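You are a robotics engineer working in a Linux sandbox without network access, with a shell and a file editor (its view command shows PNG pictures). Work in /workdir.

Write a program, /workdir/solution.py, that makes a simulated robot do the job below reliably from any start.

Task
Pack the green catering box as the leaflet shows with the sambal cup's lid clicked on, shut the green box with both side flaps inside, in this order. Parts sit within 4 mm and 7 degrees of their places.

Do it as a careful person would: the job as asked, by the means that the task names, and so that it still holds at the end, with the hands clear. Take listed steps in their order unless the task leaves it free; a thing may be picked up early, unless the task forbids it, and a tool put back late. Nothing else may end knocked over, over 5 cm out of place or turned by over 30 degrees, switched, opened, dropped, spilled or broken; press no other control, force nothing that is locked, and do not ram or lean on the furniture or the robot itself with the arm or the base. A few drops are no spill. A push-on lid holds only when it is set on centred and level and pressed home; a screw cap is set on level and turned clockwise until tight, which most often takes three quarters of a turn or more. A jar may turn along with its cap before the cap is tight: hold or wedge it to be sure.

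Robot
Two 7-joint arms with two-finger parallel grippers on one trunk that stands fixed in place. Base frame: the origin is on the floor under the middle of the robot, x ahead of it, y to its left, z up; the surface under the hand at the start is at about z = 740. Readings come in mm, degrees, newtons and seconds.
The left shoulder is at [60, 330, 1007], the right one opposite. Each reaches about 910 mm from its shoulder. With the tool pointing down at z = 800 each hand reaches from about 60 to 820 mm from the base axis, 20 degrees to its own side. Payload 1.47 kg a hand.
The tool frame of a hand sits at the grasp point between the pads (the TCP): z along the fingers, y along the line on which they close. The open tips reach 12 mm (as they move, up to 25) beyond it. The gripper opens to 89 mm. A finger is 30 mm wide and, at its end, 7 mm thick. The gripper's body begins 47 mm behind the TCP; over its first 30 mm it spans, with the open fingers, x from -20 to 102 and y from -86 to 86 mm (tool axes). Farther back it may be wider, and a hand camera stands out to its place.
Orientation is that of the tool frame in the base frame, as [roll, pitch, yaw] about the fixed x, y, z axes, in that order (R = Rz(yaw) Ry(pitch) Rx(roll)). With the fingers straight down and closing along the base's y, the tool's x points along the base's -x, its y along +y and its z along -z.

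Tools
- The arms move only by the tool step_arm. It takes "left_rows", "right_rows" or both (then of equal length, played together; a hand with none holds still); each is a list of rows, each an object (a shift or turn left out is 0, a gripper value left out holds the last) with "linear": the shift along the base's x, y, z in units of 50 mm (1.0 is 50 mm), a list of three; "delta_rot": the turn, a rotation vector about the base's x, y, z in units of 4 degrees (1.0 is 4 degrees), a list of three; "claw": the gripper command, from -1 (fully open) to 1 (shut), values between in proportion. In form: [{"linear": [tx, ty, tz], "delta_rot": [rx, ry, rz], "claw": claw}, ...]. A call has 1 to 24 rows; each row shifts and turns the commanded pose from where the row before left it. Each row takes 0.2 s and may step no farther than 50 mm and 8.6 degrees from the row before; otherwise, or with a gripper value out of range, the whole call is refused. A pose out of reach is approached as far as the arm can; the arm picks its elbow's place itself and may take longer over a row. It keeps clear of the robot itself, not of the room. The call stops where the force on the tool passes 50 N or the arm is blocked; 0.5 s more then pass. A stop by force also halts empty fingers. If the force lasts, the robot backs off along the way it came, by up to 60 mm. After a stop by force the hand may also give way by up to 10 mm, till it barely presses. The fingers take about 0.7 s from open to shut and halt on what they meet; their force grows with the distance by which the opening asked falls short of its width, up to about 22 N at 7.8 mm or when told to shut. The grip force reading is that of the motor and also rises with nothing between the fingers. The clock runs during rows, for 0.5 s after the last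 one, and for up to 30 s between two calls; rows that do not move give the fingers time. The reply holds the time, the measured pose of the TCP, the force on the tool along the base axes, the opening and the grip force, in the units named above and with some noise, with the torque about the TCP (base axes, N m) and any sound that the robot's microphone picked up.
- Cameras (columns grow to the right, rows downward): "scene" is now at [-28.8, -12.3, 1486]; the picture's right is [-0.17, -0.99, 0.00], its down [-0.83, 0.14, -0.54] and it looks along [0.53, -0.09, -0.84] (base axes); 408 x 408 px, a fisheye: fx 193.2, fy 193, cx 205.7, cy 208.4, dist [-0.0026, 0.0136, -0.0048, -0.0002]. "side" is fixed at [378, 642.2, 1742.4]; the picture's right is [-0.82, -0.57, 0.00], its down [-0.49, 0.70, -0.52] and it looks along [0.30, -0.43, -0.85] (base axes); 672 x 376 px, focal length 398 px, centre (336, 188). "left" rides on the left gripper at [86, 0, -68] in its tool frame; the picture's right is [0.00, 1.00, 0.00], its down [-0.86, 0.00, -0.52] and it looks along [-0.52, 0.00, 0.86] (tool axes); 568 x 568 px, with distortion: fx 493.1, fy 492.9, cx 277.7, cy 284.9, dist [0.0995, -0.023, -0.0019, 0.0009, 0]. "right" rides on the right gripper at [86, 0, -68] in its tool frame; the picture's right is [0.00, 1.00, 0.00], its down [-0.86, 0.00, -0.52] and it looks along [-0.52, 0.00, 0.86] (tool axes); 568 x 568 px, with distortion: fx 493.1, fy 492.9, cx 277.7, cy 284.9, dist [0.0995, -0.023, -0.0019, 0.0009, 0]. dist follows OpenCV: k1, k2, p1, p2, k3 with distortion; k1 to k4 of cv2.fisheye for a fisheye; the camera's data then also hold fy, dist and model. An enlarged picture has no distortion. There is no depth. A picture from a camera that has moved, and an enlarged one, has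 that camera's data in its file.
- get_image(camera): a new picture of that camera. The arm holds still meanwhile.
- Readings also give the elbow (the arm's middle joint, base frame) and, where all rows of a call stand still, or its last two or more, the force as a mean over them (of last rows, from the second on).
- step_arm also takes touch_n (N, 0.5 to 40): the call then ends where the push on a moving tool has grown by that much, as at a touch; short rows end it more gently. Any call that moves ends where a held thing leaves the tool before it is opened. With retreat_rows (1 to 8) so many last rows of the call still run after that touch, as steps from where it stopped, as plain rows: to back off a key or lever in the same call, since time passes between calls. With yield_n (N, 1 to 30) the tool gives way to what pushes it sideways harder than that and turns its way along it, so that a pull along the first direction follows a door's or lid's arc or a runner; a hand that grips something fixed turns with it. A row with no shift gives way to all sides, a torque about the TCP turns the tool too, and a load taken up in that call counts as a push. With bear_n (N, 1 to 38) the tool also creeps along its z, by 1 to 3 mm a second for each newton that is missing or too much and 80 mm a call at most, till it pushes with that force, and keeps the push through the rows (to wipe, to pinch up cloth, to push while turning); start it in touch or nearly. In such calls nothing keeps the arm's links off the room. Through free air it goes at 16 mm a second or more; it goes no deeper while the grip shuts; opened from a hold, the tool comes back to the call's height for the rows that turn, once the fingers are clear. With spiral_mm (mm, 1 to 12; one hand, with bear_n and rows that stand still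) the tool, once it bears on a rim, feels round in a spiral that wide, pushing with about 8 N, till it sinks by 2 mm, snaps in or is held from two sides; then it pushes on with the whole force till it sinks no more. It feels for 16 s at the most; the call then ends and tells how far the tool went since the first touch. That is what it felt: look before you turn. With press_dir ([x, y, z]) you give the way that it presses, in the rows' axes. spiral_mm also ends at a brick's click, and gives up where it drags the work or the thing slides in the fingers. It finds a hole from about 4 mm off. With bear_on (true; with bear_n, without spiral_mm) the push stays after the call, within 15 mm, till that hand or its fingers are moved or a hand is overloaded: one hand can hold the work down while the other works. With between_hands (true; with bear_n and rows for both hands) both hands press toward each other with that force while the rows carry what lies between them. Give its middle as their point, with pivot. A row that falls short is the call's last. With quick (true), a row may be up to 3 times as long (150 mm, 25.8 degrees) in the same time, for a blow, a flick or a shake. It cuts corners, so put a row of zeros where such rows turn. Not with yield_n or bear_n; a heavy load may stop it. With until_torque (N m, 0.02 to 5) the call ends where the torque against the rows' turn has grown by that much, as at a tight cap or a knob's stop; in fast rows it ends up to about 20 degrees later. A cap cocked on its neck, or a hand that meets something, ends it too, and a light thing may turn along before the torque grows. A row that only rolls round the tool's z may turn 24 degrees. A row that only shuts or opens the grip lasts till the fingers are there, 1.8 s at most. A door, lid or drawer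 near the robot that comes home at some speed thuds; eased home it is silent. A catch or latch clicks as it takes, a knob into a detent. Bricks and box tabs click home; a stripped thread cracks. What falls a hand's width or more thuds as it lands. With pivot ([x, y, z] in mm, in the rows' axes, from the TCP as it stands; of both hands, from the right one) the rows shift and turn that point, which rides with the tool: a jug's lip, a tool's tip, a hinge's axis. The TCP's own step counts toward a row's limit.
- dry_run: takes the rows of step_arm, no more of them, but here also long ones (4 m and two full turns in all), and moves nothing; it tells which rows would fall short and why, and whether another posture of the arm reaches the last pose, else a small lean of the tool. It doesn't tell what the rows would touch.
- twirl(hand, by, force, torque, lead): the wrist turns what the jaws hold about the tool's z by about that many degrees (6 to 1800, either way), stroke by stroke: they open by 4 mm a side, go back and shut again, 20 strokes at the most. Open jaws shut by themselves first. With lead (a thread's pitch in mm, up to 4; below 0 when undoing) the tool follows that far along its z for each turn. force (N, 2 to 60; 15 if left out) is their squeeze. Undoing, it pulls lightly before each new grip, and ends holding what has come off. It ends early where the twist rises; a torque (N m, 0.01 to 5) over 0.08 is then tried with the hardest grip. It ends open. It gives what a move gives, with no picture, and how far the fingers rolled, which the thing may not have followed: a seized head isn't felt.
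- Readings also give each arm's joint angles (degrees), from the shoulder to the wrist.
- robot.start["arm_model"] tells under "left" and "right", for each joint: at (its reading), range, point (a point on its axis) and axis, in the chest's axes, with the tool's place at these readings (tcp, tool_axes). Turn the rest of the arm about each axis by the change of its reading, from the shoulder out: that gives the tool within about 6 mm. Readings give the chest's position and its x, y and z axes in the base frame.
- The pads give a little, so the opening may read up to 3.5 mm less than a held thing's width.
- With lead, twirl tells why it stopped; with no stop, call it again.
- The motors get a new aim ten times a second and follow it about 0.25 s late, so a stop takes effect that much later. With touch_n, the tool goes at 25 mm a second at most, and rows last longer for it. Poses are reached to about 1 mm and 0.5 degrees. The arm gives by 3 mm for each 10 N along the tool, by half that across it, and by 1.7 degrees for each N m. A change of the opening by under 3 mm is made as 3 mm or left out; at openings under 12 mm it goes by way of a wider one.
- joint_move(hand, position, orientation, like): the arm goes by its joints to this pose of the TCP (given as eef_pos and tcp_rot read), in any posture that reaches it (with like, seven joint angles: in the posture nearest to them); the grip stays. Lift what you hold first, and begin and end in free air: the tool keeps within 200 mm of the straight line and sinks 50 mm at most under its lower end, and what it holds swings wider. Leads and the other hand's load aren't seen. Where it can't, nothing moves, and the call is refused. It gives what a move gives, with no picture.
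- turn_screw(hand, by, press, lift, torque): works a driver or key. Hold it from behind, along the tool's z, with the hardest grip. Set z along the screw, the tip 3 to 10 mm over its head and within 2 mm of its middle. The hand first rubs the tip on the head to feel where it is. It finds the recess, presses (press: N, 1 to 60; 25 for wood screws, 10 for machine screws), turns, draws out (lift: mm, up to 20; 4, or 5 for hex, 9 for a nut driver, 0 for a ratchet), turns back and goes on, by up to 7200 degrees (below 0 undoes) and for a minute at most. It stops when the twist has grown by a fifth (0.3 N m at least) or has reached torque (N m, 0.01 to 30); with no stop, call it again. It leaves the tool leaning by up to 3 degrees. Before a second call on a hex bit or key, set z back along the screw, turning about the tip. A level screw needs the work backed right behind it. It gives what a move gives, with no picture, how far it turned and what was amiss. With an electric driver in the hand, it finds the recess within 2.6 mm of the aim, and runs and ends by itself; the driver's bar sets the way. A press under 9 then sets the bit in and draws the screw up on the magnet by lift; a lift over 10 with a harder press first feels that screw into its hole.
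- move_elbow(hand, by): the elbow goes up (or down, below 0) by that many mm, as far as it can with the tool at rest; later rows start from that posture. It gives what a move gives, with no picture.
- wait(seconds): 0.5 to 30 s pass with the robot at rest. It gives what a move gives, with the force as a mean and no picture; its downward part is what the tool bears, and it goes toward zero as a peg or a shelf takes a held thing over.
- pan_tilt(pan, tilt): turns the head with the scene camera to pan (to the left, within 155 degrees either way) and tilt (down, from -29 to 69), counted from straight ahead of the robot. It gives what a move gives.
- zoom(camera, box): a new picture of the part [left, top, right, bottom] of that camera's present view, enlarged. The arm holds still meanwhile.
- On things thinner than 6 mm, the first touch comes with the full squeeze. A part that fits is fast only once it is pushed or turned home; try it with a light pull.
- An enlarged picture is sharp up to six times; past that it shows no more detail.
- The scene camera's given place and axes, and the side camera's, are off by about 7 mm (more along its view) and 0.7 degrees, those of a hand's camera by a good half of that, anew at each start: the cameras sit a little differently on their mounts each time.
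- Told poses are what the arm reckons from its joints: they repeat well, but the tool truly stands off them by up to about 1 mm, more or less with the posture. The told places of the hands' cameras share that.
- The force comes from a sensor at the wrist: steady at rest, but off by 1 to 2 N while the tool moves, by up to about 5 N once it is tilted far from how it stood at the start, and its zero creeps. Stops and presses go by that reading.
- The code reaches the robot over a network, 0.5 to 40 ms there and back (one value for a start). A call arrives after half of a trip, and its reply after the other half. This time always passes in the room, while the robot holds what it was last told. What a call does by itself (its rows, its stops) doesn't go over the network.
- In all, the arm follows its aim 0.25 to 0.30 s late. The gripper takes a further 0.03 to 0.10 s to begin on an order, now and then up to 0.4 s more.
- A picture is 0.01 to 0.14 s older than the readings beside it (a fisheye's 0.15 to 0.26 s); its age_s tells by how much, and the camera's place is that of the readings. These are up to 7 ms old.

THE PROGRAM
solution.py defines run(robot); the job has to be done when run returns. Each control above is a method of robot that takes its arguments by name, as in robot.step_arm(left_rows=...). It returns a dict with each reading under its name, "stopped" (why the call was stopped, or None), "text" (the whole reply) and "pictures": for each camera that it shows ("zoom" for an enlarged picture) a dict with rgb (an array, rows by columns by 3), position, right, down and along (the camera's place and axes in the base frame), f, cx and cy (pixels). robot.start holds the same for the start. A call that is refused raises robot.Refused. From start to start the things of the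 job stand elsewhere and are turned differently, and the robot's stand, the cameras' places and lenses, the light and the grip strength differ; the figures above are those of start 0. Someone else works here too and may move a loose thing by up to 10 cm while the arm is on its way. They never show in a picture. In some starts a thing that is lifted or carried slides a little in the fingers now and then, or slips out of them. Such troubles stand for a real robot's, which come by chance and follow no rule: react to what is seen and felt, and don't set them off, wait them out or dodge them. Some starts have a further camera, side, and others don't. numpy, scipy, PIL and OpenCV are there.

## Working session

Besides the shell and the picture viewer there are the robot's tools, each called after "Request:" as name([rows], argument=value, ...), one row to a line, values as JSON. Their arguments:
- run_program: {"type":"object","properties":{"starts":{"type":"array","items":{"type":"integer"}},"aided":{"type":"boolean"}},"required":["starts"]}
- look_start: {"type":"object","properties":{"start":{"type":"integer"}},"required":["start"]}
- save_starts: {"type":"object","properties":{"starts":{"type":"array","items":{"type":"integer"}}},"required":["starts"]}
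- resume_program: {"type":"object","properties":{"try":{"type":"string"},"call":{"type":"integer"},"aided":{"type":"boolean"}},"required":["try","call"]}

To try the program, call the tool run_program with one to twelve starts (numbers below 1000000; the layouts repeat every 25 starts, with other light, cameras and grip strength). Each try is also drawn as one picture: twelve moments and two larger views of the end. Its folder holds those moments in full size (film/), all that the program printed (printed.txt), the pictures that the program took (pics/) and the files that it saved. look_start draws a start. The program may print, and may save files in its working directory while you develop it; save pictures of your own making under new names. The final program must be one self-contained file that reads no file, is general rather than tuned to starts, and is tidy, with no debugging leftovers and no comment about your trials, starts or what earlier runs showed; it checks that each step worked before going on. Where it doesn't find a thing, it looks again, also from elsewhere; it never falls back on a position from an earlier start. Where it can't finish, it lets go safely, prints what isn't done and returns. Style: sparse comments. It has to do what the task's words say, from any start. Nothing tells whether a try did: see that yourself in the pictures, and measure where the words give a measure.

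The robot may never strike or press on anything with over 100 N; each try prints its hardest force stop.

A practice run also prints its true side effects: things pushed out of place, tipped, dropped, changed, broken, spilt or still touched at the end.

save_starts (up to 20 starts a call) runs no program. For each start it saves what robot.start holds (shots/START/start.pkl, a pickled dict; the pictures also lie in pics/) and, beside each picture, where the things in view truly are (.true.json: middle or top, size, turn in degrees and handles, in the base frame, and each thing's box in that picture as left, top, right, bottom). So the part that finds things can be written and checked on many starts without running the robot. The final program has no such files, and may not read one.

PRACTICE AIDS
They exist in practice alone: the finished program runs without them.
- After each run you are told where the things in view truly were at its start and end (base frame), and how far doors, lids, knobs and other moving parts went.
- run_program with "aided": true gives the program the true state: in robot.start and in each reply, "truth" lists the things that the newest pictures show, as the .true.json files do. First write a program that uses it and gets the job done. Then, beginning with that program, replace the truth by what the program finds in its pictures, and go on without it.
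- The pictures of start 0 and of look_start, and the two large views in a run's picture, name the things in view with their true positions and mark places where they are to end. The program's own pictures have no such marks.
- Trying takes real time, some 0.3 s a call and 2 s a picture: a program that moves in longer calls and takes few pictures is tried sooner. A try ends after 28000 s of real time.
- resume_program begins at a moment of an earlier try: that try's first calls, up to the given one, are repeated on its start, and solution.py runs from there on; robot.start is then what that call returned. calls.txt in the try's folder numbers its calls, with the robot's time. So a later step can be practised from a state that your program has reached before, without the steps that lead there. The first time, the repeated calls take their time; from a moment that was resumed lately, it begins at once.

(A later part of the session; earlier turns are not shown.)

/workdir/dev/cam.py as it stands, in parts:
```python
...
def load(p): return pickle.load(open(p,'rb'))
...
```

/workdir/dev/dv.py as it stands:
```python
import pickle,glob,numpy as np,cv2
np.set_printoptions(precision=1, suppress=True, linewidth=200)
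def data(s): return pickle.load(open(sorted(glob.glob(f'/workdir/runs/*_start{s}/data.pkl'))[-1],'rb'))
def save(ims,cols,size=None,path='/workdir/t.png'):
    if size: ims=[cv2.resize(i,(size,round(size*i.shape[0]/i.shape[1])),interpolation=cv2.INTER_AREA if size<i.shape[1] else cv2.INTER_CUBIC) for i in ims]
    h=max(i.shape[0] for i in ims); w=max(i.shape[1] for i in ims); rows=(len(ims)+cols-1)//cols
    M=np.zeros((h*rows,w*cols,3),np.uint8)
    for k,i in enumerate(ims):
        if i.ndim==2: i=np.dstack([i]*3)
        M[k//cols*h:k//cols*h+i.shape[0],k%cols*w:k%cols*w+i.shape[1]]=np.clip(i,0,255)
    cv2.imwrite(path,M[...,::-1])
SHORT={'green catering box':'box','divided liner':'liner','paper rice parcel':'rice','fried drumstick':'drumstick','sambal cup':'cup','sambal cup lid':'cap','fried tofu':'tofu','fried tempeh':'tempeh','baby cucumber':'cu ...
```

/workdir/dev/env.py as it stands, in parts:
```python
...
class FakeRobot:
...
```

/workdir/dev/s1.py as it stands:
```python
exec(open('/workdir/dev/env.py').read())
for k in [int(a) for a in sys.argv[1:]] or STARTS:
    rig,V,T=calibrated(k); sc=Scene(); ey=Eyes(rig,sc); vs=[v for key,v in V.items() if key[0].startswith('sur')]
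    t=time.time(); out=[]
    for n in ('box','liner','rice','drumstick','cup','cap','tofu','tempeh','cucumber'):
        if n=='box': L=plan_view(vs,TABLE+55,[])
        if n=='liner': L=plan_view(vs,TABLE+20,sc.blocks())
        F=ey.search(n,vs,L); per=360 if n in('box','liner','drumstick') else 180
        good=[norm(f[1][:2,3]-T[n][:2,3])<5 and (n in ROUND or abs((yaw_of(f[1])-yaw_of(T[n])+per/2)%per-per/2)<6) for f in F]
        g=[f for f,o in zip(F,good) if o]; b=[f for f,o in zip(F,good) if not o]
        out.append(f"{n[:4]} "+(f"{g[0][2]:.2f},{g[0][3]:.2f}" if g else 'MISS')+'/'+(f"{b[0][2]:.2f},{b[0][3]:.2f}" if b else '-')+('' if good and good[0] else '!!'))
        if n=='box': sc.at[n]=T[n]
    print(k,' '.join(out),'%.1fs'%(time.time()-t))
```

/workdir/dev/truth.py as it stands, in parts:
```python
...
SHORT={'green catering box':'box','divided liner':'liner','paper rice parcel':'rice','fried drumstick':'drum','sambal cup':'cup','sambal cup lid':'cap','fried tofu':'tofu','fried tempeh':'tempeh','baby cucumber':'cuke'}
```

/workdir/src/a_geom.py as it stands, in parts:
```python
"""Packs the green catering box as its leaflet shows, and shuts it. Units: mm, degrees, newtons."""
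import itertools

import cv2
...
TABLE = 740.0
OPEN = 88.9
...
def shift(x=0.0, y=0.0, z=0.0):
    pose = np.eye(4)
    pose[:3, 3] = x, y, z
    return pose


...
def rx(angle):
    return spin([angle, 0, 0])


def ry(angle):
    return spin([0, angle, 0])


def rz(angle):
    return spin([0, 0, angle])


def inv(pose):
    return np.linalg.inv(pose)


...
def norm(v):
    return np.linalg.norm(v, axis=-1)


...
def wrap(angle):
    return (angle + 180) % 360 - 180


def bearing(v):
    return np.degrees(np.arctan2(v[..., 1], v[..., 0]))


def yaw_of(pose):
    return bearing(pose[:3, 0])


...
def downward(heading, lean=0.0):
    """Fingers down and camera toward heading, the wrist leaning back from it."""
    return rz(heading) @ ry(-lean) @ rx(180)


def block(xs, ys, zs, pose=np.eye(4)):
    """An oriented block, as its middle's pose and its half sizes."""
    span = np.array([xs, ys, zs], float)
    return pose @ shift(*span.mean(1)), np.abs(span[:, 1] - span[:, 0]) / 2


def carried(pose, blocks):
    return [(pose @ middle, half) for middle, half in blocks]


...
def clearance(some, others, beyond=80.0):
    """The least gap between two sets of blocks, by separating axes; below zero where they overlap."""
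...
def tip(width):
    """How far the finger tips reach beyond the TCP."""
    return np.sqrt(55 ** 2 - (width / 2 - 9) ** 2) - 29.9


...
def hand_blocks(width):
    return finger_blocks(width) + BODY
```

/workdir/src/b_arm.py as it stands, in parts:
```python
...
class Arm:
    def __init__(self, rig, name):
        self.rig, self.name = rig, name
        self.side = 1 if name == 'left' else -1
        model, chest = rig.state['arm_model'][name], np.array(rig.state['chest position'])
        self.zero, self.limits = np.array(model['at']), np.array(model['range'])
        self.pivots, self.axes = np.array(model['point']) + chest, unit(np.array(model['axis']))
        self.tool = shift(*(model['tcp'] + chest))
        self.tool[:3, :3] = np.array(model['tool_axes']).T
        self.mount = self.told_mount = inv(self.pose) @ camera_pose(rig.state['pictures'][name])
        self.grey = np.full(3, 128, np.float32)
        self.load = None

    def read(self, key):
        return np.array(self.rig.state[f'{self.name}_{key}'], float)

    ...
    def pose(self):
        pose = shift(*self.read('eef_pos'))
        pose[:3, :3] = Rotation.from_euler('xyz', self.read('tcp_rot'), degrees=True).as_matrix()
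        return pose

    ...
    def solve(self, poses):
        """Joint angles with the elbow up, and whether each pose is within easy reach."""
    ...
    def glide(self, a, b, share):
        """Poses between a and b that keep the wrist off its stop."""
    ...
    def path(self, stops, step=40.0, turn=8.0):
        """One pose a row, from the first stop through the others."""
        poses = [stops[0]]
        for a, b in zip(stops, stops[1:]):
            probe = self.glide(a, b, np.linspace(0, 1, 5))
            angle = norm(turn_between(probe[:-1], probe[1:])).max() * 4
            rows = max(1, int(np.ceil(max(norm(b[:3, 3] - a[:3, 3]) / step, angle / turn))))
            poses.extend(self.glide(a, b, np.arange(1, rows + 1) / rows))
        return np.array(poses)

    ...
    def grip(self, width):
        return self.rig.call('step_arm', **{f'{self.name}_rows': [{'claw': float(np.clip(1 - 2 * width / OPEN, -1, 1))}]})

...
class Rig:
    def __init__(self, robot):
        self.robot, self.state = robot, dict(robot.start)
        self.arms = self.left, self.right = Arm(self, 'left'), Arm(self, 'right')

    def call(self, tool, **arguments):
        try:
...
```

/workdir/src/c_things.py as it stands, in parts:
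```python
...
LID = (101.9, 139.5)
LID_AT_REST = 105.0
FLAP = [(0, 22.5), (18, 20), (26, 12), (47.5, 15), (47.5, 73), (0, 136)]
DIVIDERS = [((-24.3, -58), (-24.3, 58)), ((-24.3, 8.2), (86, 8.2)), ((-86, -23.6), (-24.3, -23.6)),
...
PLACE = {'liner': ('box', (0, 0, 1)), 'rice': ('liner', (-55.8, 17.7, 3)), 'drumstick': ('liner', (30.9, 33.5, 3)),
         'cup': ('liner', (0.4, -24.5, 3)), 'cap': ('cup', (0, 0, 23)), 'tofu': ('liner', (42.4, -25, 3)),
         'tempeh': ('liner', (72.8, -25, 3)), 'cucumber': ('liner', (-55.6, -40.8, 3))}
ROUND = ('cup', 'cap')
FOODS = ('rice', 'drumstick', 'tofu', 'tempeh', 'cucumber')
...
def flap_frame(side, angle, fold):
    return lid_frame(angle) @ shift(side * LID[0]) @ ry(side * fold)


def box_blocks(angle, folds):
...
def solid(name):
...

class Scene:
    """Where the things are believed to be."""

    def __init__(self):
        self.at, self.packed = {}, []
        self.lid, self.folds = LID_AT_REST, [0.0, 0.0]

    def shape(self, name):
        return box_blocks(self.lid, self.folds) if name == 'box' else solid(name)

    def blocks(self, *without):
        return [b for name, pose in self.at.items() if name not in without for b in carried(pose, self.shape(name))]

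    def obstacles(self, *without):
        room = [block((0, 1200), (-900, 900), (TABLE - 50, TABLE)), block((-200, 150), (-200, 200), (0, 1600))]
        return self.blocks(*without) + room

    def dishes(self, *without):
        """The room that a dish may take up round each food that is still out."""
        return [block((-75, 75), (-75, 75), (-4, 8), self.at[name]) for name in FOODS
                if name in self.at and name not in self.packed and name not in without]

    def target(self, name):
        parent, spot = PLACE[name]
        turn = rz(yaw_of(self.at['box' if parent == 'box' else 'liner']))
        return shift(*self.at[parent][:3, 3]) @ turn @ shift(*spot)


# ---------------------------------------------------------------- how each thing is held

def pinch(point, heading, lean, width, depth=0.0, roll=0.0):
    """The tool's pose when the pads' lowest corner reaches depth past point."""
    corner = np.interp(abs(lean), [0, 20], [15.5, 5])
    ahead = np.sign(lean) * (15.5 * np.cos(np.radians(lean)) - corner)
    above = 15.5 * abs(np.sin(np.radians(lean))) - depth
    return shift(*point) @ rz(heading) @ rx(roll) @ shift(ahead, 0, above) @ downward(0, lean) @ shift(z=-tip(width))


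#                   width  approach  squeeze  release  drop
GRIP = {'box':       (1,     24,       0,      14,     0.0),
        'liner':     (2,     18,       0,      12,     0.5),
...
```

```bash
cd /workdir
python3 - <<'E'
p='/workdir/src/c_things.py'; s=open(p).read()
a=s.index('class Scene:'); 
s=s[:a]+'''class Scene:
    """Where the things are believed to be."""

    def __init__(self, at=(), packed=()):
        self.at, self.packed = dict(at), list(packed)
        self.lid, self.folds = LID_AT_REST, [0.0, 0.0]

    def shape(self, name):
        return box_blocks(self.lid, self.folds) if name == 'box' else solid(name)

    def blocks(self, *without):
        return [b for name, pose in self.at.items() if name not in without for b in carried(pose, self.shape(name))]

    def obstacles(self, *without):
        """The things, the table, the trunk, and the back of the table, where the leaflet and the bottle stand."""
        back = max([780] + [self.at[name][0, 3] + 50 for name in without if name in self.at])
        return self.blocks(*without) + [
            block((0, 1200), (-900, 900), (TABLE - 50, TABLE)), block((-200, 150), (-200, 200), (0, 1600)),
            block((0, 200), (-900, 900), (0, 310), shift(back, 0, TABLE) @ ry(30))]

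    def dishes(self, *without):
        """The room that a dish may take up round each food that is still out."""
        return [block((-72, 72), (-72, 72), (-4, 8), self.at[name]) for name in FOODS
                if name in self.at and name not in self.packed and name not in without]

    def target(self, name):
        parent, spot = PLACE[name]
        turn = rz(yaw_of(self.at['box' if parent == 'box' else 'liner']))
        return shift(*self.at[parent][:3, 3]) @ turn @ shift(*spot)


# ---------------------------------------------------------------- how each thing is held

def pinch(point, heading, lean, width, depth=0.0, roll=0.0):
    """The tool's pose when the pads' lowest corner reaches depth past point."""
    corner = np.interp(abs(lean), [0, 20], [15.5, 5])
    ahead = np.sign(lean) * (15.5 * np.cos(np.radians(lean)) - corner)
    above = 15.5 * abs(np.sin(np.radians(lean))) - depth
    return shift(*point) @ rz(heading) @ rx(roll) @ shift(ahead, 0, above) @ downward(0, lean) @ shift(z=-tip(width))


Grip = collections.namedtuple('Grip', 'width approach squeeze release drop')
GRIP = {'box': Grip(1.6, 24, 0, 14, 0.5), 'liner': Grip(2, 18, 0, 12, 0.5),
        'rice': Grip(51, 72, 49, 57, 8), 'drumstick': Grip(39, 60, 36, 45, 9),
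        'cup': Grip(39.6, 60, 37, 45, 0.5), 'cap': Grip(44.4, 62, 42, 49, 0),
        'tofu': Grip(22, 44, 20, 29, 9), 'tempeh': Grip(20, 40, 17, 24, 10), 'cucumber': Grip(24.4, 44, 22, 28, 20)}
LEANS = (0, 12, 20, 26, 32, 38, -12, -20)
HOVER = 72.0


@functools.cache
def grasps(name):
    """Ways to hold a thing, as the tool's poses in the thing's frame, and how much each is disliked."""
    if name == 'box':
        ways = [((s * 101.5, -10, 35), h, 0, 11 * s * np.sign(h)) for s in (1, -1) for h in (-90, 90)]
        ways += [((x, -66.5, 35), h, 0, 7 if h == 0 else -7) for x in (0, -45, 45) for h in (0, 180)]
    elif name == 'liner':
        ways = [((0, 8.2, 7), h, 0, 0) for h in (0, 180)]
        ways += [((-24.3, y, 7), h, 0, 0) for y in (27, -41) for h in (90, -90)]
    elif name == 'drumstick':
        ways = [((-22, 0, 16), h, 6, 22 if h == 0 else -22) for h in (0, 180)]
    else:
        height = {'rice': 17, 'cup': 15, 'cap': 1.5, 'tofu': 15.5, 'tempeh': 19, 'cucumber': 9.5}[name]
        headings = range(0, 360, 30) if name in ROUND else (0, 180) if name == 'cucumber' else (90, -90)
        ways = [((0, 0, height), h, 0, 0) for h in headings]
    poses = [pinch(point, h, lean, GRIP[name].width, depth, roll) for point, h, depth, roll in ways for lean in LEANS]
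    return np.array(poses), np.array([abs(lean) + 12 * (lean < 0) + 0.1 * norm(w[0][:2]) for w in ways for lean in LEANS])


def alike(name):
    """The turns that leave a thing looking the same."""
    return [rz(a) for a in (range(0, 360, 30) if name in ROUND else (0,) if name in ('box', 'liner', 'drumstick') else (0, 180))]


def fork(side, angle, fold, width=3.5, back=0.0):
    """The tool's pose, in the box's frame, when the fingers straddle a flap from above."""
    return flap_frame(side, angle, fold) @ shift(30 * side, -74 - back) @ rx(-90) @ rz(90 + 90 * side) @ shift(z=-tip(width))
'''
open(p,'w').write(s)
p='/workdir/src/a_geom.py'; s=open(p).read()
s=s.replace("import itertools\n","import collections\nimport functools\nimport itertools\n")
open(p,'w').write(s)
p='/workdir/src/b_arm.py'; s=open(p).read()
s=s.replace('''            poses.extend(self.glide(a, b, np.arange(1, rows + 1) / rows))
        return np.array(poses)''','''            poses += [*self.glide(a, b, np.arange(1, rows + 1) / rows), b]
        return np.array(poses[:-1])''').replace("One pose a row, from the first stop through the others.","One pose a row, from the first stop through the others, resting for a row at each corner.")
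s=s.replace('''        self.arms = self.left, self.right = Arm(self, 'left'), Arm(self, 'right')
''','''        self.arms = self.left, self.right = Arm(self, 'left'), Arm(self, 'right')
        self.left.other, self.right.other = self.right, self.left
''').replace("        self.load = None\n","        self.rest = shift(330, self.side * 420, 1080) @ downward(0, 10)\n        self.other = self.load = None\n")
open(p,'w').write(s)
E
cat > src/f_plan.py <<'E'


# ---------------------------------------------------------------- planning

def raised(pose, height):
    return shift(z=height) @ pose


def hover(pose, grasp):
    """Where the tool carries a thing just before setting it down at pose."""
    return raised(pose, TABLE + HOVER - pose[2, 3]) @ grasp


def route(arm, start, goal, body, obstacles, middle, margin=18.0):
    """Stops on a low, free way for the blocks that ride on the tool: straight, or by a point near middle."""
    def gap(pose):
        return clearance(carried(pose, body), obstacles, margin)

    need = min(gap(start), gap(goal)) - 2
    a, b = start[:3, 3], goal[:3, 3]
    around = [middle[:2] + r * rz(t)[:2, 0] for r in (170, 260, 350) for t in range(0, 360, 30)]
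    ways = [(0, [start, goal])]
    for height in sorted({max(a[2], b[2], TABLE + h) for h in (0, 110, 170, 240, 300)}):
        first, last = raised(start, height - a[2]), raised(goal, height - b[2])
        climb = 3 * (height - min(a[2], b[2]))
        ways.append((climb + 1, [start, first, last, goal]))
        for via, share in itertools.product(around, (0.5, 0, 1)):
            turned = arm.glide(first, last, [share])[0]
            turned[:2, 3] = via
            detour = norm(via - a[:2]) + norm(via - b[:2]) - norm(b[:2] - a[:2])
            ways.append((climb + detour + 30 + 30 * abs(share - 0.5), [start, first, turned, last, goal]))
    for _, stops in sorted(ways, key=lambda way: way[0]):
        stops = [start] + [q for p, q in zip(stops, stops[1:]) if not np.allclose(p, q, atol=1e-3)]
        if all(gap(pose) >= need for pose in stops):
            poses = arm.path(stops, 20, 8)[1:]
            if all(gap(poses[k]) >= need for k in np.argsort(-np.arange(len(poses)) % 5, kind='stable')):
                if not len(poses) or arm.solve(poses)[1].all():
                    return stops
    return None


def room_for_hand(name, pose, width, obstacles):
    """The least gap that the hand leaves on its way down to pose."""
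    hand = hand_blocks(width)
    if name == 'box':
        hand = hand[2:5] + hand[7:]
    return min(clearance(carried(raised(pose, h), hand), obstacles, 10) for h in (0, 25, HOVER))


Transfer = collections.namedtuple('Transfer', 'arm grasp turn cost')


def transfers(arms, scene, name, goal, leeway=0.0):
    """Ways to take a thing to goal in one go, the best first.

    The tool takes it at scene.at[name] @ turn @ grasp and leaves it at goal @ grasp."""
    grip, (poses, dislike), turns = GRIP[name], grasps(name), np.array(alike(name))
    if name not in ROUND:
        turns = turns[:2]
    picks, places = scene.at[name] @ turns[:, None] @ poses, raised(goal, grip.drop) @ poses
    here = scene.obstacles(name) + scene.dishes(name) * (name not in FOODS)
    there = Scene({**scene.at, name: goal}).obstacles(name)
    if name == 'box':
        here, there = here + scene.blocks(*scene.at.keys() - {name}), there + carried(goal, scene.shape(name))
    options = []
    for arm in arms:
        def strain(poses):
            flat = poses.reshape(-1, 4, 4)
            joints, free = arm.solve(np.vstack([flat, raised(flat, HOVER)]))
            cost = np.maximum(np.abs(joints[:, 6]) - 60, 0) / 6 + np.maximum(55 - joints[:, 3], 0)
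            cost += np.maximum(-arm.side * np.tile(flat[:, 1, 3], 2), 0) / 10
            return np.where(free, cost, np.inf).reshape(2, *poses.shape[:-2]).max(0)

        cost = dislike + strain(places)
        useful = np.nonzero(np.isfinite(cost))[0]
        other = carried(arm.other.rest, hand_blocks(OPEN))
        for k in useful:
            gap = room_for_hand(name, places[k], grip.release, there + other)
            cost[k] += np.inf if gap < -2 - leeway else 5 * max(3 - gap, 0)
        useful = useful[np.isfinite(cost[useful])]
        if len(useful):
            total = cost[useful] + strain(picks[:, useful])
            options += [(total[t, k], arm, t, useful[k], other) for t, k in zip(*np.nonzero(np.isfinite(total)))]
    found = []
    for cost, arm, t, k, other in sorted(options, key=lambda option: option[0]):
        if len(found) >= 6 and cost > sorted(way.cost for way in found)[5]:
            break
        gap = room_for_hand(name, picks[t, k], grip.approach, here[1:] + other if False else here + other)
        if gap > -leeway:
            found.append(Transfer(arm, poses[k], turns[t], cost + 4 * max(8 - gap, 0)))
    return sorted(found, key=lambda way: way.cost)
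E
cat > dev/lay25.py <<'E'
import pickle
from truth import truth as _truth
def layout(s):
    T=_truth(s); at={SHORT[n]:shift(*t['centre'][:2],t['foot_top_z'][0])@rz(t['yaw']) for n,t in T.items() if n in SHORT}
    st=pickle.load(open(f'/workdir/shots/{s}/start.pkl','rb'))
    return Rig(FakeRobot(st)),Scene(at)
E
cat > dev/p1.py <<'E'
exec(open('/workdir/dev/env.py').read()); exec(open('/workdir/dev/lay25.py').read())
rig,sc=layout(0)
print(len(sc.at))
# closing reach over box spots
for yaw in (-130,-110,-90,-70,-50):
  print('yaw',yaw)
  for x in (340,380,420,460,500,540,580):
    row=''
    for y in range(-200,201,40):
        B=shift(x,y,TABLE)@rz(yaw); ok=True; m=999
        for arm in rig.arms:
            side=-arm.side
            P=[B@fork(side,105,0,back=70),B@fork(side,105,0),B@fork(side,105,50),B@fork(side,105,98),B@fork(side,75,98),B@fork(side,45,98),B@fork(side,45,98,back=60)]
            q,o=arm.solve(P); ok&=o.all()
        row+='#' if ok else '.'
    print('  ',x,row)
E
python3 dev/p1.py
```

```text
9
yaw -130
   340 ...........
   380 ........###
   420 .......####
   460 .......####
   500 .........##
   540 ...........
   580 ...........
yaw -110
   340 ...##......
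   380 ...##......
   420 ...#.......
   460 ...........
   500 ...........
   540 ...........
   580 ...........
yaw -90
   340 .....#.....
   380 .....#.....
   420 ....###....
   460 ...#####...
   500 ...#####...
   540 .....#.....
   580 ...........
yaw -70
   340 ......##...
   380 ......##...
   420 .......#...
   460 ...........
   500 ...........
   540 ...........
   580 ...........
yaw -50
   340 ...........
   380 ###........
   420 ####.......
   460 ####.......
   500 ##.........
   540 ...........
   580 ...........
```

```bash
cd /workdir; cat > dev/p2.py <<'E'
exec(open('/workdir/dev/env.py').read()); exec(open('/workdir/dev/lay25.py').read())
rig,sc=layout(0); print(rig.left.limits.T)
for x,y,yaw in ((440,0,-90),(440,100,-90),(440,0,-110)):
    B=shift(x,y,TABLE)@rz(yaw); print(x,y,yaw)
    for arm in rig.arms:
        side=-arm.side
        P=[B@fork(side,105,0,back=70),B@fork(side,105,0),B@fork(side,105,50),B@fork(side,105,98),B@fork(side,75,98),B@fork(side,45,98),B@fork(side,45,98,back=60)]
        q,o=arm.solve(P)
        for p,a,b in zip(P,q,o): print('  ',arm.name,p[:3,3],p[:3,0],p[:3,2],a,b)
E
python3 dev/p2.py
```

```text
[[-175. -116. -175.   -3. -175.  -95. -175.]
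 [ 175.  118.  175.  181.  175.  178.  175.]]
440 0 -90
   left [552.7 131.9 959.6] [ 0. -1.  0.] [-0.3 -0.  -1. ] [ 19.6  24.2   0.   84.4   5.   85.5 -71.4] True
   left [534.6 131.9 892. ] [ 0. -1.  0.] [-0.3 -0.  -1. ] [ 20.4  23.6   0.   96.6   5.4  73.9 -71.7] True
   left [512.4 121.2 897.9] [ 0.7 -0.6 -0.2] [-0.3  0.  -1. ] [ 22.2  20.1   0.  100.8   5.9  73.1 -20.1] True
   left [505.9  97.7 899.6] [ 1.   0.1 -0.3] [-0.3  0.  -1. ] [24.7 20.6  0.  99.8  6.5 73.4 30.1] True
   left [454.9  97.7 884.3] [1.  0.1 0.3] [ 0.3  0.  -1. ] [ 32.6  -2.7   0.  138.9 -15.3  32.   52.8] True
   left [418.4  97.7 845.4] [0.7 0.1 0.7] [ 0.7  0.  -0.7] [  38.6   -4.     0.   151.5 -101.    26.7  139.7] True
   left [375.9  97.7 887.9] [0.7 0.1 0.7] [ 0.7  0.  -0.7] [ 44.8 -18.7   0.  159.2 -82.8  30.1 124.7] True
   right [ 552.7 -131.9  959.6] [-0.  1.  0.] [-0.3 -0.  -1. ] [ 19.6  24.2   0.   84.5   5.   85.5 -71.4] True
   right [ 534.6 -131.9  892. ] [-0.  1.  0.] [-0.3 -0.  -1. ] [ 20.4  23.6   0.   96.6   5.4  73.9 -71.8] True
   right [ 512.4 -121.2  897.9] [ 0.7  0.6 -0.2] [-0.3 -0.  -1. ] [ 22.2  20.    0.  100.9   5.9  73.1 -20.2] True
   right [505.9 -97.7 899.6] [ 1.  -0.1 -0.3] [-0.3 -0.  -1. ] [24.7 20.6  0.  99.9  6.5 73.4 30.1] True
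   right [454.9 -97.7 884.3] [ 1.  -0.1  0.3] [ 0.3 -0.  -1. ] [ 32.6  -2.8   0.  138.9 -15.3  32.   52.8] True
   right [418.4 -97.7 845.4] [ 0.7 -0.1  0.7] [ 0.7 -0.  -0.7] [  38.6   -4.     0.   151.5 -101.1   26.7  139.8] True
   right [375.9 -97.7 887.9] [ 0.7 -0.1  0.7] [ 0.7 -0.  -0.7] [ 44.7 -18.7   0.  159.2 -82.8  30.1 124.7] True
440 100 -90
   left [552.7 231.9 959.6] [ 0. -1.  0.] [-0.3 -0.  -1. ] [ 10.   18.8   0.   92.1   2.6  83.9 -80.6] True
   left [534.6 231.9 892. ] [ 0. -1.  0.] [-0.3 -0.  -1. ] [ 10.4  18.6   0.  103.8   2.8  72.4 -80.8] True
   left [512.4 221.2 897.9] [ 0.7 -0.6 -0.2] [-0.3  0.  -1. ] [ 12.   14.7   0.  108.3   3.3  71.7 -29.4] True
   left [505.9 197.7 899.6] [ 1.   0.1 -0.3] [-0.3  0.  -1. ] [ 14.7  14.4   0.  108.5   4.   71.7  21. ] True
   left [454.9 197.7 884.3] [1.  0.1 0.3] [ 0.3  0.  -1. ] [ 19.8 -11.2   0.  148.6 -10.5  28.9  36.4] True
   left [418.4 197.7 845.4] [0.7 0.1 0.7] [ 0.7  0.  -0.7] [  20.3  -12.7    0.   159.3 -123.9   17.2  147.8] True
   left [375.9 197.7 887.9] [0.7 0.1 0.7] [ 0.7  0.  -0.7] [ 20.8 -33.7   0.  171.3 -92.8  14.6 116. ] True
   right [552.7 -31.9 959.6] [-0.  1.  0.] [-0.3 -0.  -1. ] [ 28.2  33.8   0.   70.    7.   89.6 -62.7] True
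   right [534.6 -31.9 892. ] [-0.  1.  0.] [-0.3 -0.  -1. ] [ 29.2  32.    0.   83.9   7.4  77.4 -63.3] True
   right [512.4 -21.2 897.9] [ 0.7  0.6 -0.2] [-0.3 -0.  -1. ] [ 31.1  28.8   0.   88.    7.9  76.3 -11.7] True
   right [505.9   2.3 899.6] [ 1.  -0.1 -0.3] [-0.3 -0.  -1. ] [33.3 30.1  0.  85.7  8.4 77.  38.5] True
   right [454.9   2.3 884.3] [ 1.  -0.1  0.3] [ 0.3 -0.  -1. ] [ 42.9   8.1   0.  125.2 -17.1  36.9  63.7] True
   right [418.4   2.3 845.4] [ 0.7 -0.1  0.7] [ 0.7 -0.  -0.7] [ 51.4   7.4   0.  138.2 -86.2  33.7 135. ] True
   right [375.9   2.3 887.9] [ 0.7 -0.1  0.7] [ 0.7 -0.  -0.7] [ 57.7  -3.2   0.  143.5 -74.9  38.3 127.3] True
440 0 -110
   left [591.1  85.4 959.6] [-0.3 -0.9  0. ] [-0.2  0.1 -1. ] [ 24.3  38.7   0.   61.6   1.1  94.6 -85.8] True
   left [574.   91.6 892. ] [-0.3 -0.9  0. ] [-0.2  0.1 -1. ] [ 24.4  35.3   0.   78.3   1.2  81.4 -85.9] True
   left [549.5  89.1 897.9] [ 0.5 -0.9 -0.2] [-0.2  0.1 -1. ] [ 25.6  30.4   0.   85.1   1.5  79.5 -34.9] True
   left [535.4  69.3 899.6] [ 0.9 -0.2 -0.3] [-0.2  0.1 -1. ] [27.9 29.5  0.  86.2  2.1 79.2 15.2] True
   left [487.4  86.7 884.3] [ 0.9 -0.2  0.3] [ 0.2 -0.1 -1. ] [ 30.2   2.1   0.  134.2  -5.4  29.   22.7] True
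   left [453.1  99.2 845.4] [ 0.7 -0.1  0.7] [ 0.7 -0.2 -0.7] [ 42.6   9.    0.  160.   28.3 -35.1   0.6] False
   left [413.2 113.7 887.9] [ 0.7 -0.1  0.7] [ 0.7 -0.2 -0.7] [  25.8  -13.1    0.   151.6 -129.1    5.3  141.3] False
   right [ 500.8 -162.5  959.6] [0.3 0.9 0. ] [-0.2  0.1 -1. ] [ 16.5  10.3   0.  104.3   9.1  77.8 -56.4] True
   right [ 483.8 -156.3  892. ] [0.3 0.9 0. ] [-0.2  0.1 -1. ] [ 18.   11.5   0.  114.2  10.   66.6 -57. ] True
   right [ 466.6 -138.6  897.9] [ 0.9  0.4 -0.2] [-0.2  0.1 -1. ] [ 20.6   9.2   0.  116.3  10.6  66.4  -4.7] True
   right [ 468.5 -114.4  899.6] [ 0.9 -0.5 -0.3] [-0.2  0.1 -1. ] [ 23.1  11.    0.  113.7  11.1  66.8  45.7] True
   right [420.6 -96.9 884.3] [ 0.9 -0.5  0.3] [ 0.2 -0.1 -1. ] [ 37.3  -5.6   0.  140.6 -20.4  38.6  80.6] True
   right [386.2 -84.4 845.4] [ 0.6 -0.4  0.7] [ 0.7 -0.2 -0.7] [ 53.5  -1.1   0.  148.  -72.2  45.4 140.7] True
   right [346.4 -69.9 887.9] [ 0.6 -0.4  0.7] [ 0.7 -0.2 -0.7] [ 62.3  -9.7   0.  149.2 -61.1  53.2 134.6] True
```

```bash
cd /workdir; cat > dev/p1.py <<'E'
exec(open('/workdir/dev/env.py').read()); exec(open('/workdir/dev/lay25.py').read())
rig,sc=layout(0)
def fork(side, angle, fold, width=3.5, back=0.0, u=33, s=78, tilt=12):
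    return flap_frame(side, angle, fold) @ shift(u * side, -s) @ rx(-90) @ rz(90 + 90 * side) @ ry(-tilt*(fold/98 if VAR else 1)) @ shift(z=-tip(width)-back)
VAR=0
for u,s,t in ((30,74,0),(30,74,12),(33,78,12),(35,76,12),(35,76,15),(33,78,-12)):
    for side in (1,):
        lid=[box_blocks(50,[98,98])[1]]; walls=box_blocks(50,[98,98]); walls=[walls[i] for i in (2,3,6,7)]
        P=fork(side,50,98,u=u,s=s,tilt=t)
        print(u,s,t,'lean',np.degrees(np.arccos(-P[2,2])).round(),'lid',round(clearance(carried(P,hand_blocks(3.5)),lid),1),round(clearance(carried(fork(side,50,98,12,u=u,s=s,tilt=t),hand_blocks(12)),lid),1),'walls',round(clearance(carried(P,hand_blocks(3.5)),walls),1),'back',[round(clearance(carried(fork(side,50,98,12,b,u=u,s=s,tilt=t),hand_blocks(12)),lid),1) for b in (20,40,60)])
for tilt,end,VAR in ((12,50,0),(12,50,1),(0,55,0)):
  rows={}
  for yaw in (-120,-105,-90,-75,-60):
    for x in (340,380,420,460,500,540,580):
      row=''
      for y in range(-200,201,40):
        B=shift(x,y,TABLE)@rz(yaw); ok=True
        for arm in rig.arms:
            side=-arm.side; f=functools.partial(fork,side,tilt=tilt)
            P=[B@f(105,0,back=60),B@f(105,0),B@f(105,50),B@f(105,98),B@f(75,98),B@f(end,98),B@f(end,98,back=50)]
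            q,o=arm.solve(P); ok&=o.all()
        row+='#' if ok else '.'
      rows[x]=rows.get(x,'')+row+'  '
  print(tilt,end,VAR)
  for x in rows: print(x,rows[x])
E
python3 dev/p1.py
```

```text
30 74 0 lean 40.0 lid 6.1 6.5 walls 26.6 back [np.float64(12.5), np.float64(12.5), np.float64(12.5)]
30 74 12 lean 28.0 lid -2.9 -3.5 walls 29.2 back [np.float64(0.5), np.float64(-1.5), np.float64(-1.5)]
33 78 12 lean 28.0 lid 0.9 0.3 walls 30.4 back [np.float64(3.5), np.float64(2.2), np.float64(2.2)]
35 76 12 lean 28.0 lid 2.1 1.8 walls 27.5 back [np.float64(4.6), np.float64(3.7), np.float64(3.7)]
35 76 15 lean 25.0 lid -1.1 -1.7 walls 28.2 back [np.float64(2.6), np.float64(0.1), np.float64(0.1)]
33 78 -12 lean 52.0 lid 16.4 15.8 walls 25.6 back [np.float64(20.0), np.float64(24.1), np.float64(28.2)]
12 50 0
340 ...........  ....#......  ....###....  ......#....  ...........  
380 ..........#  ...#.......  ....###....  .......#...  #..........  
420 ..........#  ...#.......  ....###....  .......#...  #..........  
460 .........##  ...........  ....###....  ...........  ##.........  
500 .........##  ...........  .....#.....  ...........  ##.........  
540 ...........  ...........  ...........  ...........  ...........  
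580 ...........  ...........  ...........  ...........  ...........  
12 50 1
340 ...........  ....#......  ....###....  ......#....  ...........  
380 ..........#  ...#.......  ....###....  .......#...  #..........  
420 ..........#  ..##.......  ....###....  .......##..  #..........  
460 .........##  ...........  ....###....  ...........  ##.........  
500 .........##  ...........  .....#.....  ...........  ##.........  
540 ...........  ...........  .....#.....  ...........  ...........  
580 ...........  ...........  ...........  ...........  ...........  
0 55 0
340 ...........  ....#......  .....#.....  ......#....  ...........  
380 ...........  ...##......  ....###....  ......##...  ...........  
420 ..........#  ..##.......  ....###....  .......##..  #..........  
460 ..........#  ...........  ....###....  ...........  #..........  
500 ..........#  ...........  ....###....  ...........  #..........  
540 ...........  ...........  .....#.....  ...........  ...........  
580 ...........  ...........  ...........  ...........  ...........  
```

```bash
cd /workdir; python3 - <<'E'
p='/workdir/src/f_plan.py'; s=open(p).read()
a=s.index('def room_for_hand')
s=s[:a]+'''def room_for_hand(name, pose, width, obstacles):
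    """The least gap that the hand leaves on its way down to pose."""
    return min(clearance(carried(raised(pose, h), hand_blocks(width)), obstacles, 10) for h in (0, 25, HOVER))


def strain(arm, poses):
    """How awkward it is for an arm to come down to each pose; infinite where it cannot."""
    flat = poses.reshape(-1, 4, 4)
    joints, free = arm.solve(np.vstack([flat, raised(flat, HOVER)]))
    cost = np.maximum(np.abs(joints[:, 6]) - 60, 0) / 6 + np.maximum(55 - joints[:, 3], 0)
    cost += np.maximum(30 - joints[:, 5], 0) + np.maximum(-arm.side * np.tile(flat[:, 1, 3], 2), 0) / 10
    return np.where(free, cost, np.inf).reshape(2, *poses.shape[:-2]).max(0)


Transfer = collections.namedtuple('Transfer', 'cost arm turn grasp')


def transfers(arms, scene, name, goal, leeway=0.0, enough=4):
    """Ways to take a thing to goal in one go, the best first.

    The tool takes it at scene.at[name] @ turn @ grasp and leaves it at goal @ grasp."""
    grip, (poses, dislike) = GRIP[name], grasps(name)
    picks, places = scene.at[name] @ alike(name)[:, None] @ poses, raised(goal, grip.drop) @ poses
    here, there = scene.obstacles(name), scene.obstacles(name)
    if name == 'box':
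        here, there = here + carried(scene.at[name], lid_blocks(scene)), there + carried(goal, lid_blocks(scene))
    if name not in FOODS:
        here = here + scene.dishes()
    options = []
    for arm in arms:
        other = carried(arm.other.rest, hand_blocks(OPEN))
        cost = dislike + strain(arm, places)
        for k in np.nonzero(np.isfinite(cost))[0]:
            gap = room_for_hand(name, places[k], grip.release, there + other)
            cost[k] += np.inf if gap < -2 - leeway else 5 * max(3 - gap, 0)
        useful = np.nonzero(np.isfinite(cost))[0]
        if len(useful):
            total = cost[useful] + strain(arm, picks[:, useful])
            options += [(total[t, k], arm, t, useful[k], other) for t, k in zip(*np.nonzero(np.isfinite(total)))]
    found = []
    for cost, arm, t, k, other in sorted(options, key=lambda option: option[0]):
        if sum(way.cost <= cost for way in found) >= enough:
            break
        gap = room_for_hand(name, picks[t, k], grip.approach, here + other)
        if gap > -leeway:
            found.append(Transfer(cost + 4 * max(8 - gap, 0), arm, alike(name)[t], poses[k]))
    return sorted(found, key=lambda way: way.cost)


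def lid_blocks(scene):
    return [scene.shape('box')[k] for k in (1, 4, 5, 8, 9)]


def can_shut(arms, box):
    stages = [(LID_AT_REST, 0, 3.5, 70), (LID_AT_REST, 0), (LID_AT_REST, FOLDED, 3.5, 20), (85, FOLDED)]
    return all(arm.solve([box @ fork(-arm.side, *stage) for stage in stages])[1].all() for arm in arms)


def box_spots(arms, scene):
    """Poses for the box in which both arms can shut it, those with most room round it first."""
    others, spots = scene.blocks('box') + scene.dishes(), []
    grid = itertools.product(range(370, 540, 32), range(-140, 141, 35), range(-120, -59, 15))
    for pose in [scene.at['box']] + [shift(x, y, TABLE) @ rz(yaw) for x, y, yaw in grid]:
        body = [block((-108, 108), (-72, 72), (0, 57), pose), block((-150, 150), (72, 110), (0, 195), pose)]
        gap = clearance(body, others, 90)
        awry = abs(wrap(yaw_of(pose) + 90)) + 0.3 * abs(pose[1, 3]) + 0.2 * abs(pose[0, 3] - 450)
        if gap > 8 and abs(wrap(yaw_of(pose) + 90)) < 35:
            spots.append((awry - gap - 25 * (pose is scene.at['box']), pose))
    return (pose for _, pose in sorted(spots, key=lambda spot: spot[0]) if can_shut(arms, pose))


def side_spots(scene, name):
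    """Free places on the table to set a thing down and take it anew, the nearest first."""
    others, spots = scene.obstacles(name)[:-3] + scene.dishes(name), []
    for x, y, yaw in itertools.product(range(360, 730, 60), range(-420, 421, 60), range(0, 360, 45)):
        pose = shift(x, y, TABLE) @ rz(yaw)
        gap = clearance(carried(pose, solid(name)[:1]), others, 60)
        if gap > 25:
            spots.append((norm(pose[:2, 3] - scene.at[name][:2, 3]) - 4 * gap + abs(wrap(yaw - yaw_of(scene.at[name]))), pose))
    return [pose for _, pose in sorted(spots, key=lambda spot: spot[0])]


def hard_things(arms, scene, box):
    """How many things could not go straight into the box, if it stood at that pose."""
    future, count = Scene({**scene.at, 'box': box}), 0
    for name in ORDER:
        goal = future.target(name)
        count += not transfers(arms, future, name, goal, enough=1)
        future.at[name] = goal
        future.packed.append(name)
    return count
'''
s=s.replace("def room_for_hand(name, pose","def room_for_hand(pose").replace("room_for_hand(name, p","room_for_hand(p")
open(p,'w').write(s)
p='/workdir/src/c_things.py'; s=open(p).read()
s=s.replace('''    return [rz(a) for a in (range(0, 360, 30) if name in ROUND else (0,) if name in ('box', 'liner', 'drumstick') else (0, 180))]''','''    step = 30 if name in ROUND else 360 if name in ('box', 'liner', 'drumstick') else 180
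    return np.array([rz(angle) for angle in range(0, 360, step)])''')
s=s.replace("ROUND = ('cup', 'cap')","ORDER = ('liner', 'drumstick', 'rice', 'cup', 'cap', 'tofu', 'tempeh', 'cucumber')\nROUND = ('cup', 'cap')").replace("LID_AT_REST = 105.0","LID_AT_REST = 105.0\nFOLDED = 98.0")
open(p,'w').write(s)
E
cat > dev/p3.py <<'E'
exec(open('/workdir/dev/env.py').read()); exec(open('/workdir/dev/lay25.py').read())
def desc(G): return f"{round(bearing(G[:3,1])+90)%360}/{np.degrees(np.arcsin(G[2,0])):.0f}"
for s in [int(a) for a in sys.argv[1:]] or range(25):
    rig,sc=layout(s); t=time.time(); best=None; n=0
    if len(sc.at)<9: print(s,'missing',set(ORDER)-set(sc.at)); continue
    for pose in itertools.islice(box_spots(rig.arms,sc),8):
        n+=1
        w=[None] if pose is sc.at['box'] else transfers(rig.arms,sc,'box',pose)
        if not w: continue
        h=hard_things(rig.arms,sc,pose)
        if best is None or h<best[0]: best=(h,pose,w[0])
        if h==0: break
    t1=time.time()-t
    if best is None: print(s,'NO SPOT',n); continue
    h,pose,w=best; out=[f"box {pose[:2,3].round()} {yaw_of(pose):.0f} n{n} h{h} {t1:.1f}s"]
    for name in ('box',)+ORDER:
        goal=pose if name=='box' else sc.target(name)
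        if name=='box' and w is None: continue
        W=transfers(rig.arms,sc,name,goal); txt='NONE'
        for i,w in enumerate(W):
            held=w.turn@w.grasp; body=hand_blocks(GRIP[name].width)+carried(inv(held),sc.shape(name))
            t=time.time(); r=route(w.arm,hover(sc.at[name],held),hover(goal,w.grasp),body,sc.obstacles(name)+carried(w.arm.other.rest,hand_blocks(OPEN)),sc.at['box'][:3,3])
            if r: txt=f"{w.arm.name[0]}{desc(w.grasp)} c{w.cost:.0f} r{len(r)}"+(f" h{max(p[2,3] for p in r)-r[0][2,3]:.0f}" if max(p[2,3] for p in r)-r[0][2,3]>8 else '')+(f" i{i}" if i else '')+(f" {time.time()-t:.0f}s" if time.time()-t>1 else ''); break
            txt='NOROUTE'
        out.append(f"{name[:4]}:{txt}"); sc.at[name]=goal; sc.packed.append(name)
    print(s,' | '.join(out),flush=True)
E
time python3 dev/p3.py 0 1 2 3 4
```

```text
0 box [370.   0.] -90 n8 h1 12.1s | box:l0/0 c9 r2 | line:l0/0 c16 r3 | drum:NONE | rice:l270/0 c13 r3 | cup:r180/0 c4 r5 h59 | cap:l330/26 c56 r5 h9 | tofu:r90/0 c23 r3 | temp:r90/0 c17 r3 | cucu:r180/0 c29 r5
1 box [466.  35.] -90 n8 h1 12.2s | box:l270/0 c29 r2 | line:l90/0 c19 r3 | drum:NONE | rice:l270/0 c15 r3 | cup:l0/12 c22 r5 h56 | cap:r180/0 c22 r3 | tofu:r90/0 c23 r3 | temp:r90/0 c17 r3 | cucu:r180/0 c32 r5
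2 box [370.   0.] -90 n8 h1 11.8s | box:l0/0 c12 r2 | line:l0/0 c9 r3 | drum:NONE | rice:l90/26 c63 r5 h54 | cup:r180/0 c23 r4 h129 | cap:l0/0 c18 r4 h143 | tofu:r90/0 c23 r3 | temp:r90/0 c17 r3 | cucu:r180/0 c29 r5
3 box [466.   0.] -75 n8 h1 12.3s | box:r180/0 c18 r2 | line:l0/0 c21 r3 | drum:NONE | rice:l270/0 c29 r3 | cup:r180/0 c7 r4 h59 | cap:r150/0 c18 r3 | tofu:r90/0 c23 r3 | temp:r90/0 c24 r3 | cucu:r180/0 c28 r5
4 box [370.   0.] -90 n8 h2 11.8s | box:l0/0 c21 r2 | line:NONE | drum:NONE | rice:l270/0 c13 r3 | cup:l0/0 c4 r5 h129 | cap:r150/0 c18 r3 | tofu:r90/12 c42 r5 h55 | temp:r90/12 c26 r5 h51 | cucu:r180/12 c47 r5 h61
real	1m15.733s
user	1m15.313s
sys	0m0.047s
```

```bash
cd /workdir; grep -n -i "drum\|cuke" dev/e4.py | head; cat > dev/p4.py <<'E'
exec(open('/workdir/dev/env.py').read())
sc=Scene({'box':shift(450,0,TABLE)@rz(-90)}); sc.at['liner']=sc.target('liner')
def need(name,G,rel,thr=0.5):
    T=sc.target(name)
    for d in range(0,40):
        if clearance(carried(raised(T,d)@G,hand_blocks(rel)),sc.obstacles(),10)>thr: return d
    return '-'
for roll in (0,8,12,16,19,22,26,30):
    print('drum roll',roll,[ (depth,[need('drumstick',pinch((-22,0,14.3),0,lean,40,depth,roll),45) for lean in (0,12,20,-12)]) for depth in (2,5,8)])
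for n in ('drumstick','rice','cup','cap','tofu','tempeh'): sc.at[n]=sc.target(n)
for roll in (0,-4,-8,-12,-16,-22):
    print('cuke roll',roll,[ (depth,[need('cucumber',pinch((0,0,12.5),0,lean,24.4,depth,roll),28) for lean in (0,12,20,26,32,-12,-26,-32)]) for depth in (3,)])
E
python3 dev/p4.py
```

```text
6:    c,y,t=th(b,'fried drumstick',0); X=Bx(b); G=rx(22)@down(180)
8:    place(b,'left',X.W([30.9-24,33.5,27])+X.R@G[:,2]*6,X.R@G,40,45); park(b,'left'); rel(b,'fried drumstick')
30:    for n in ('divided liner','paper rice parcel','fried drumstick','sambal cup','sambal cup lid','fried tempeh','fried tofu','baby cucumber'): rel(b,n,0)
drum roll 0 [(2, ['-', '-', '-', '-']), (5, ['-', '-', '-', '-']), (8, ['-', '-', '-', '-'])]
drum roll 8 [(2, ['-', '-', '-', '-']), (5, ['-', '-', '-', '-']), (8, ['-', '-', '-', '-'])]
drum roll 12 [(2, ['-', '-', '-', '-']), (5, ['-', '-', '-', '-']), (8, ['-', '-', '-', '-'])]
drum roll 16 [(2, [19, 20, 23, 20]), (5, [25, 26, 29, 26]), (8, [31, 31, 35, 31])]
drum roll 19 [(2, [12, 12, 12, 12]), (5, [15, 15, 15, 15]), (8, [18, 18, 18, 18])]
drum roll 22 [(2, [13, 13, 13, 13]), (5, [16, 16, 16, 16]), (8, [19, 19, 19, 19])]
drum roll 26 [(2, [15, 15, 15, 15]), (5, [18, 18, 18, 18]), (8, [19, 19, 19, 19])]
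drum roll 30 [(2, [17, 17, 17, 17]), (5, [19, 19, 19, 19]), (8, [19, 19, 19, 19])]
cuke roll 0 [(3, [34, 33, 33, 33, 33, 33, 33, 33])]
cuke roll -4 [(3, [31, 30, 29, 29, 29, 30, 29, 29])]
cuke roll -8 [(3, [24, 24, 24, 24, 24, 24, 24, 24])]
cuke roll -12 [(3, [26, 26, 26, 26, 26, 26, 26, 26])]
cuke roll -16 [(3, [27, 27, 27, 27, 27, 27, 27, 27])]
cuke roll -22 [(3, [30, 29, 29, 29, 29, 29, 29, 29])]
```

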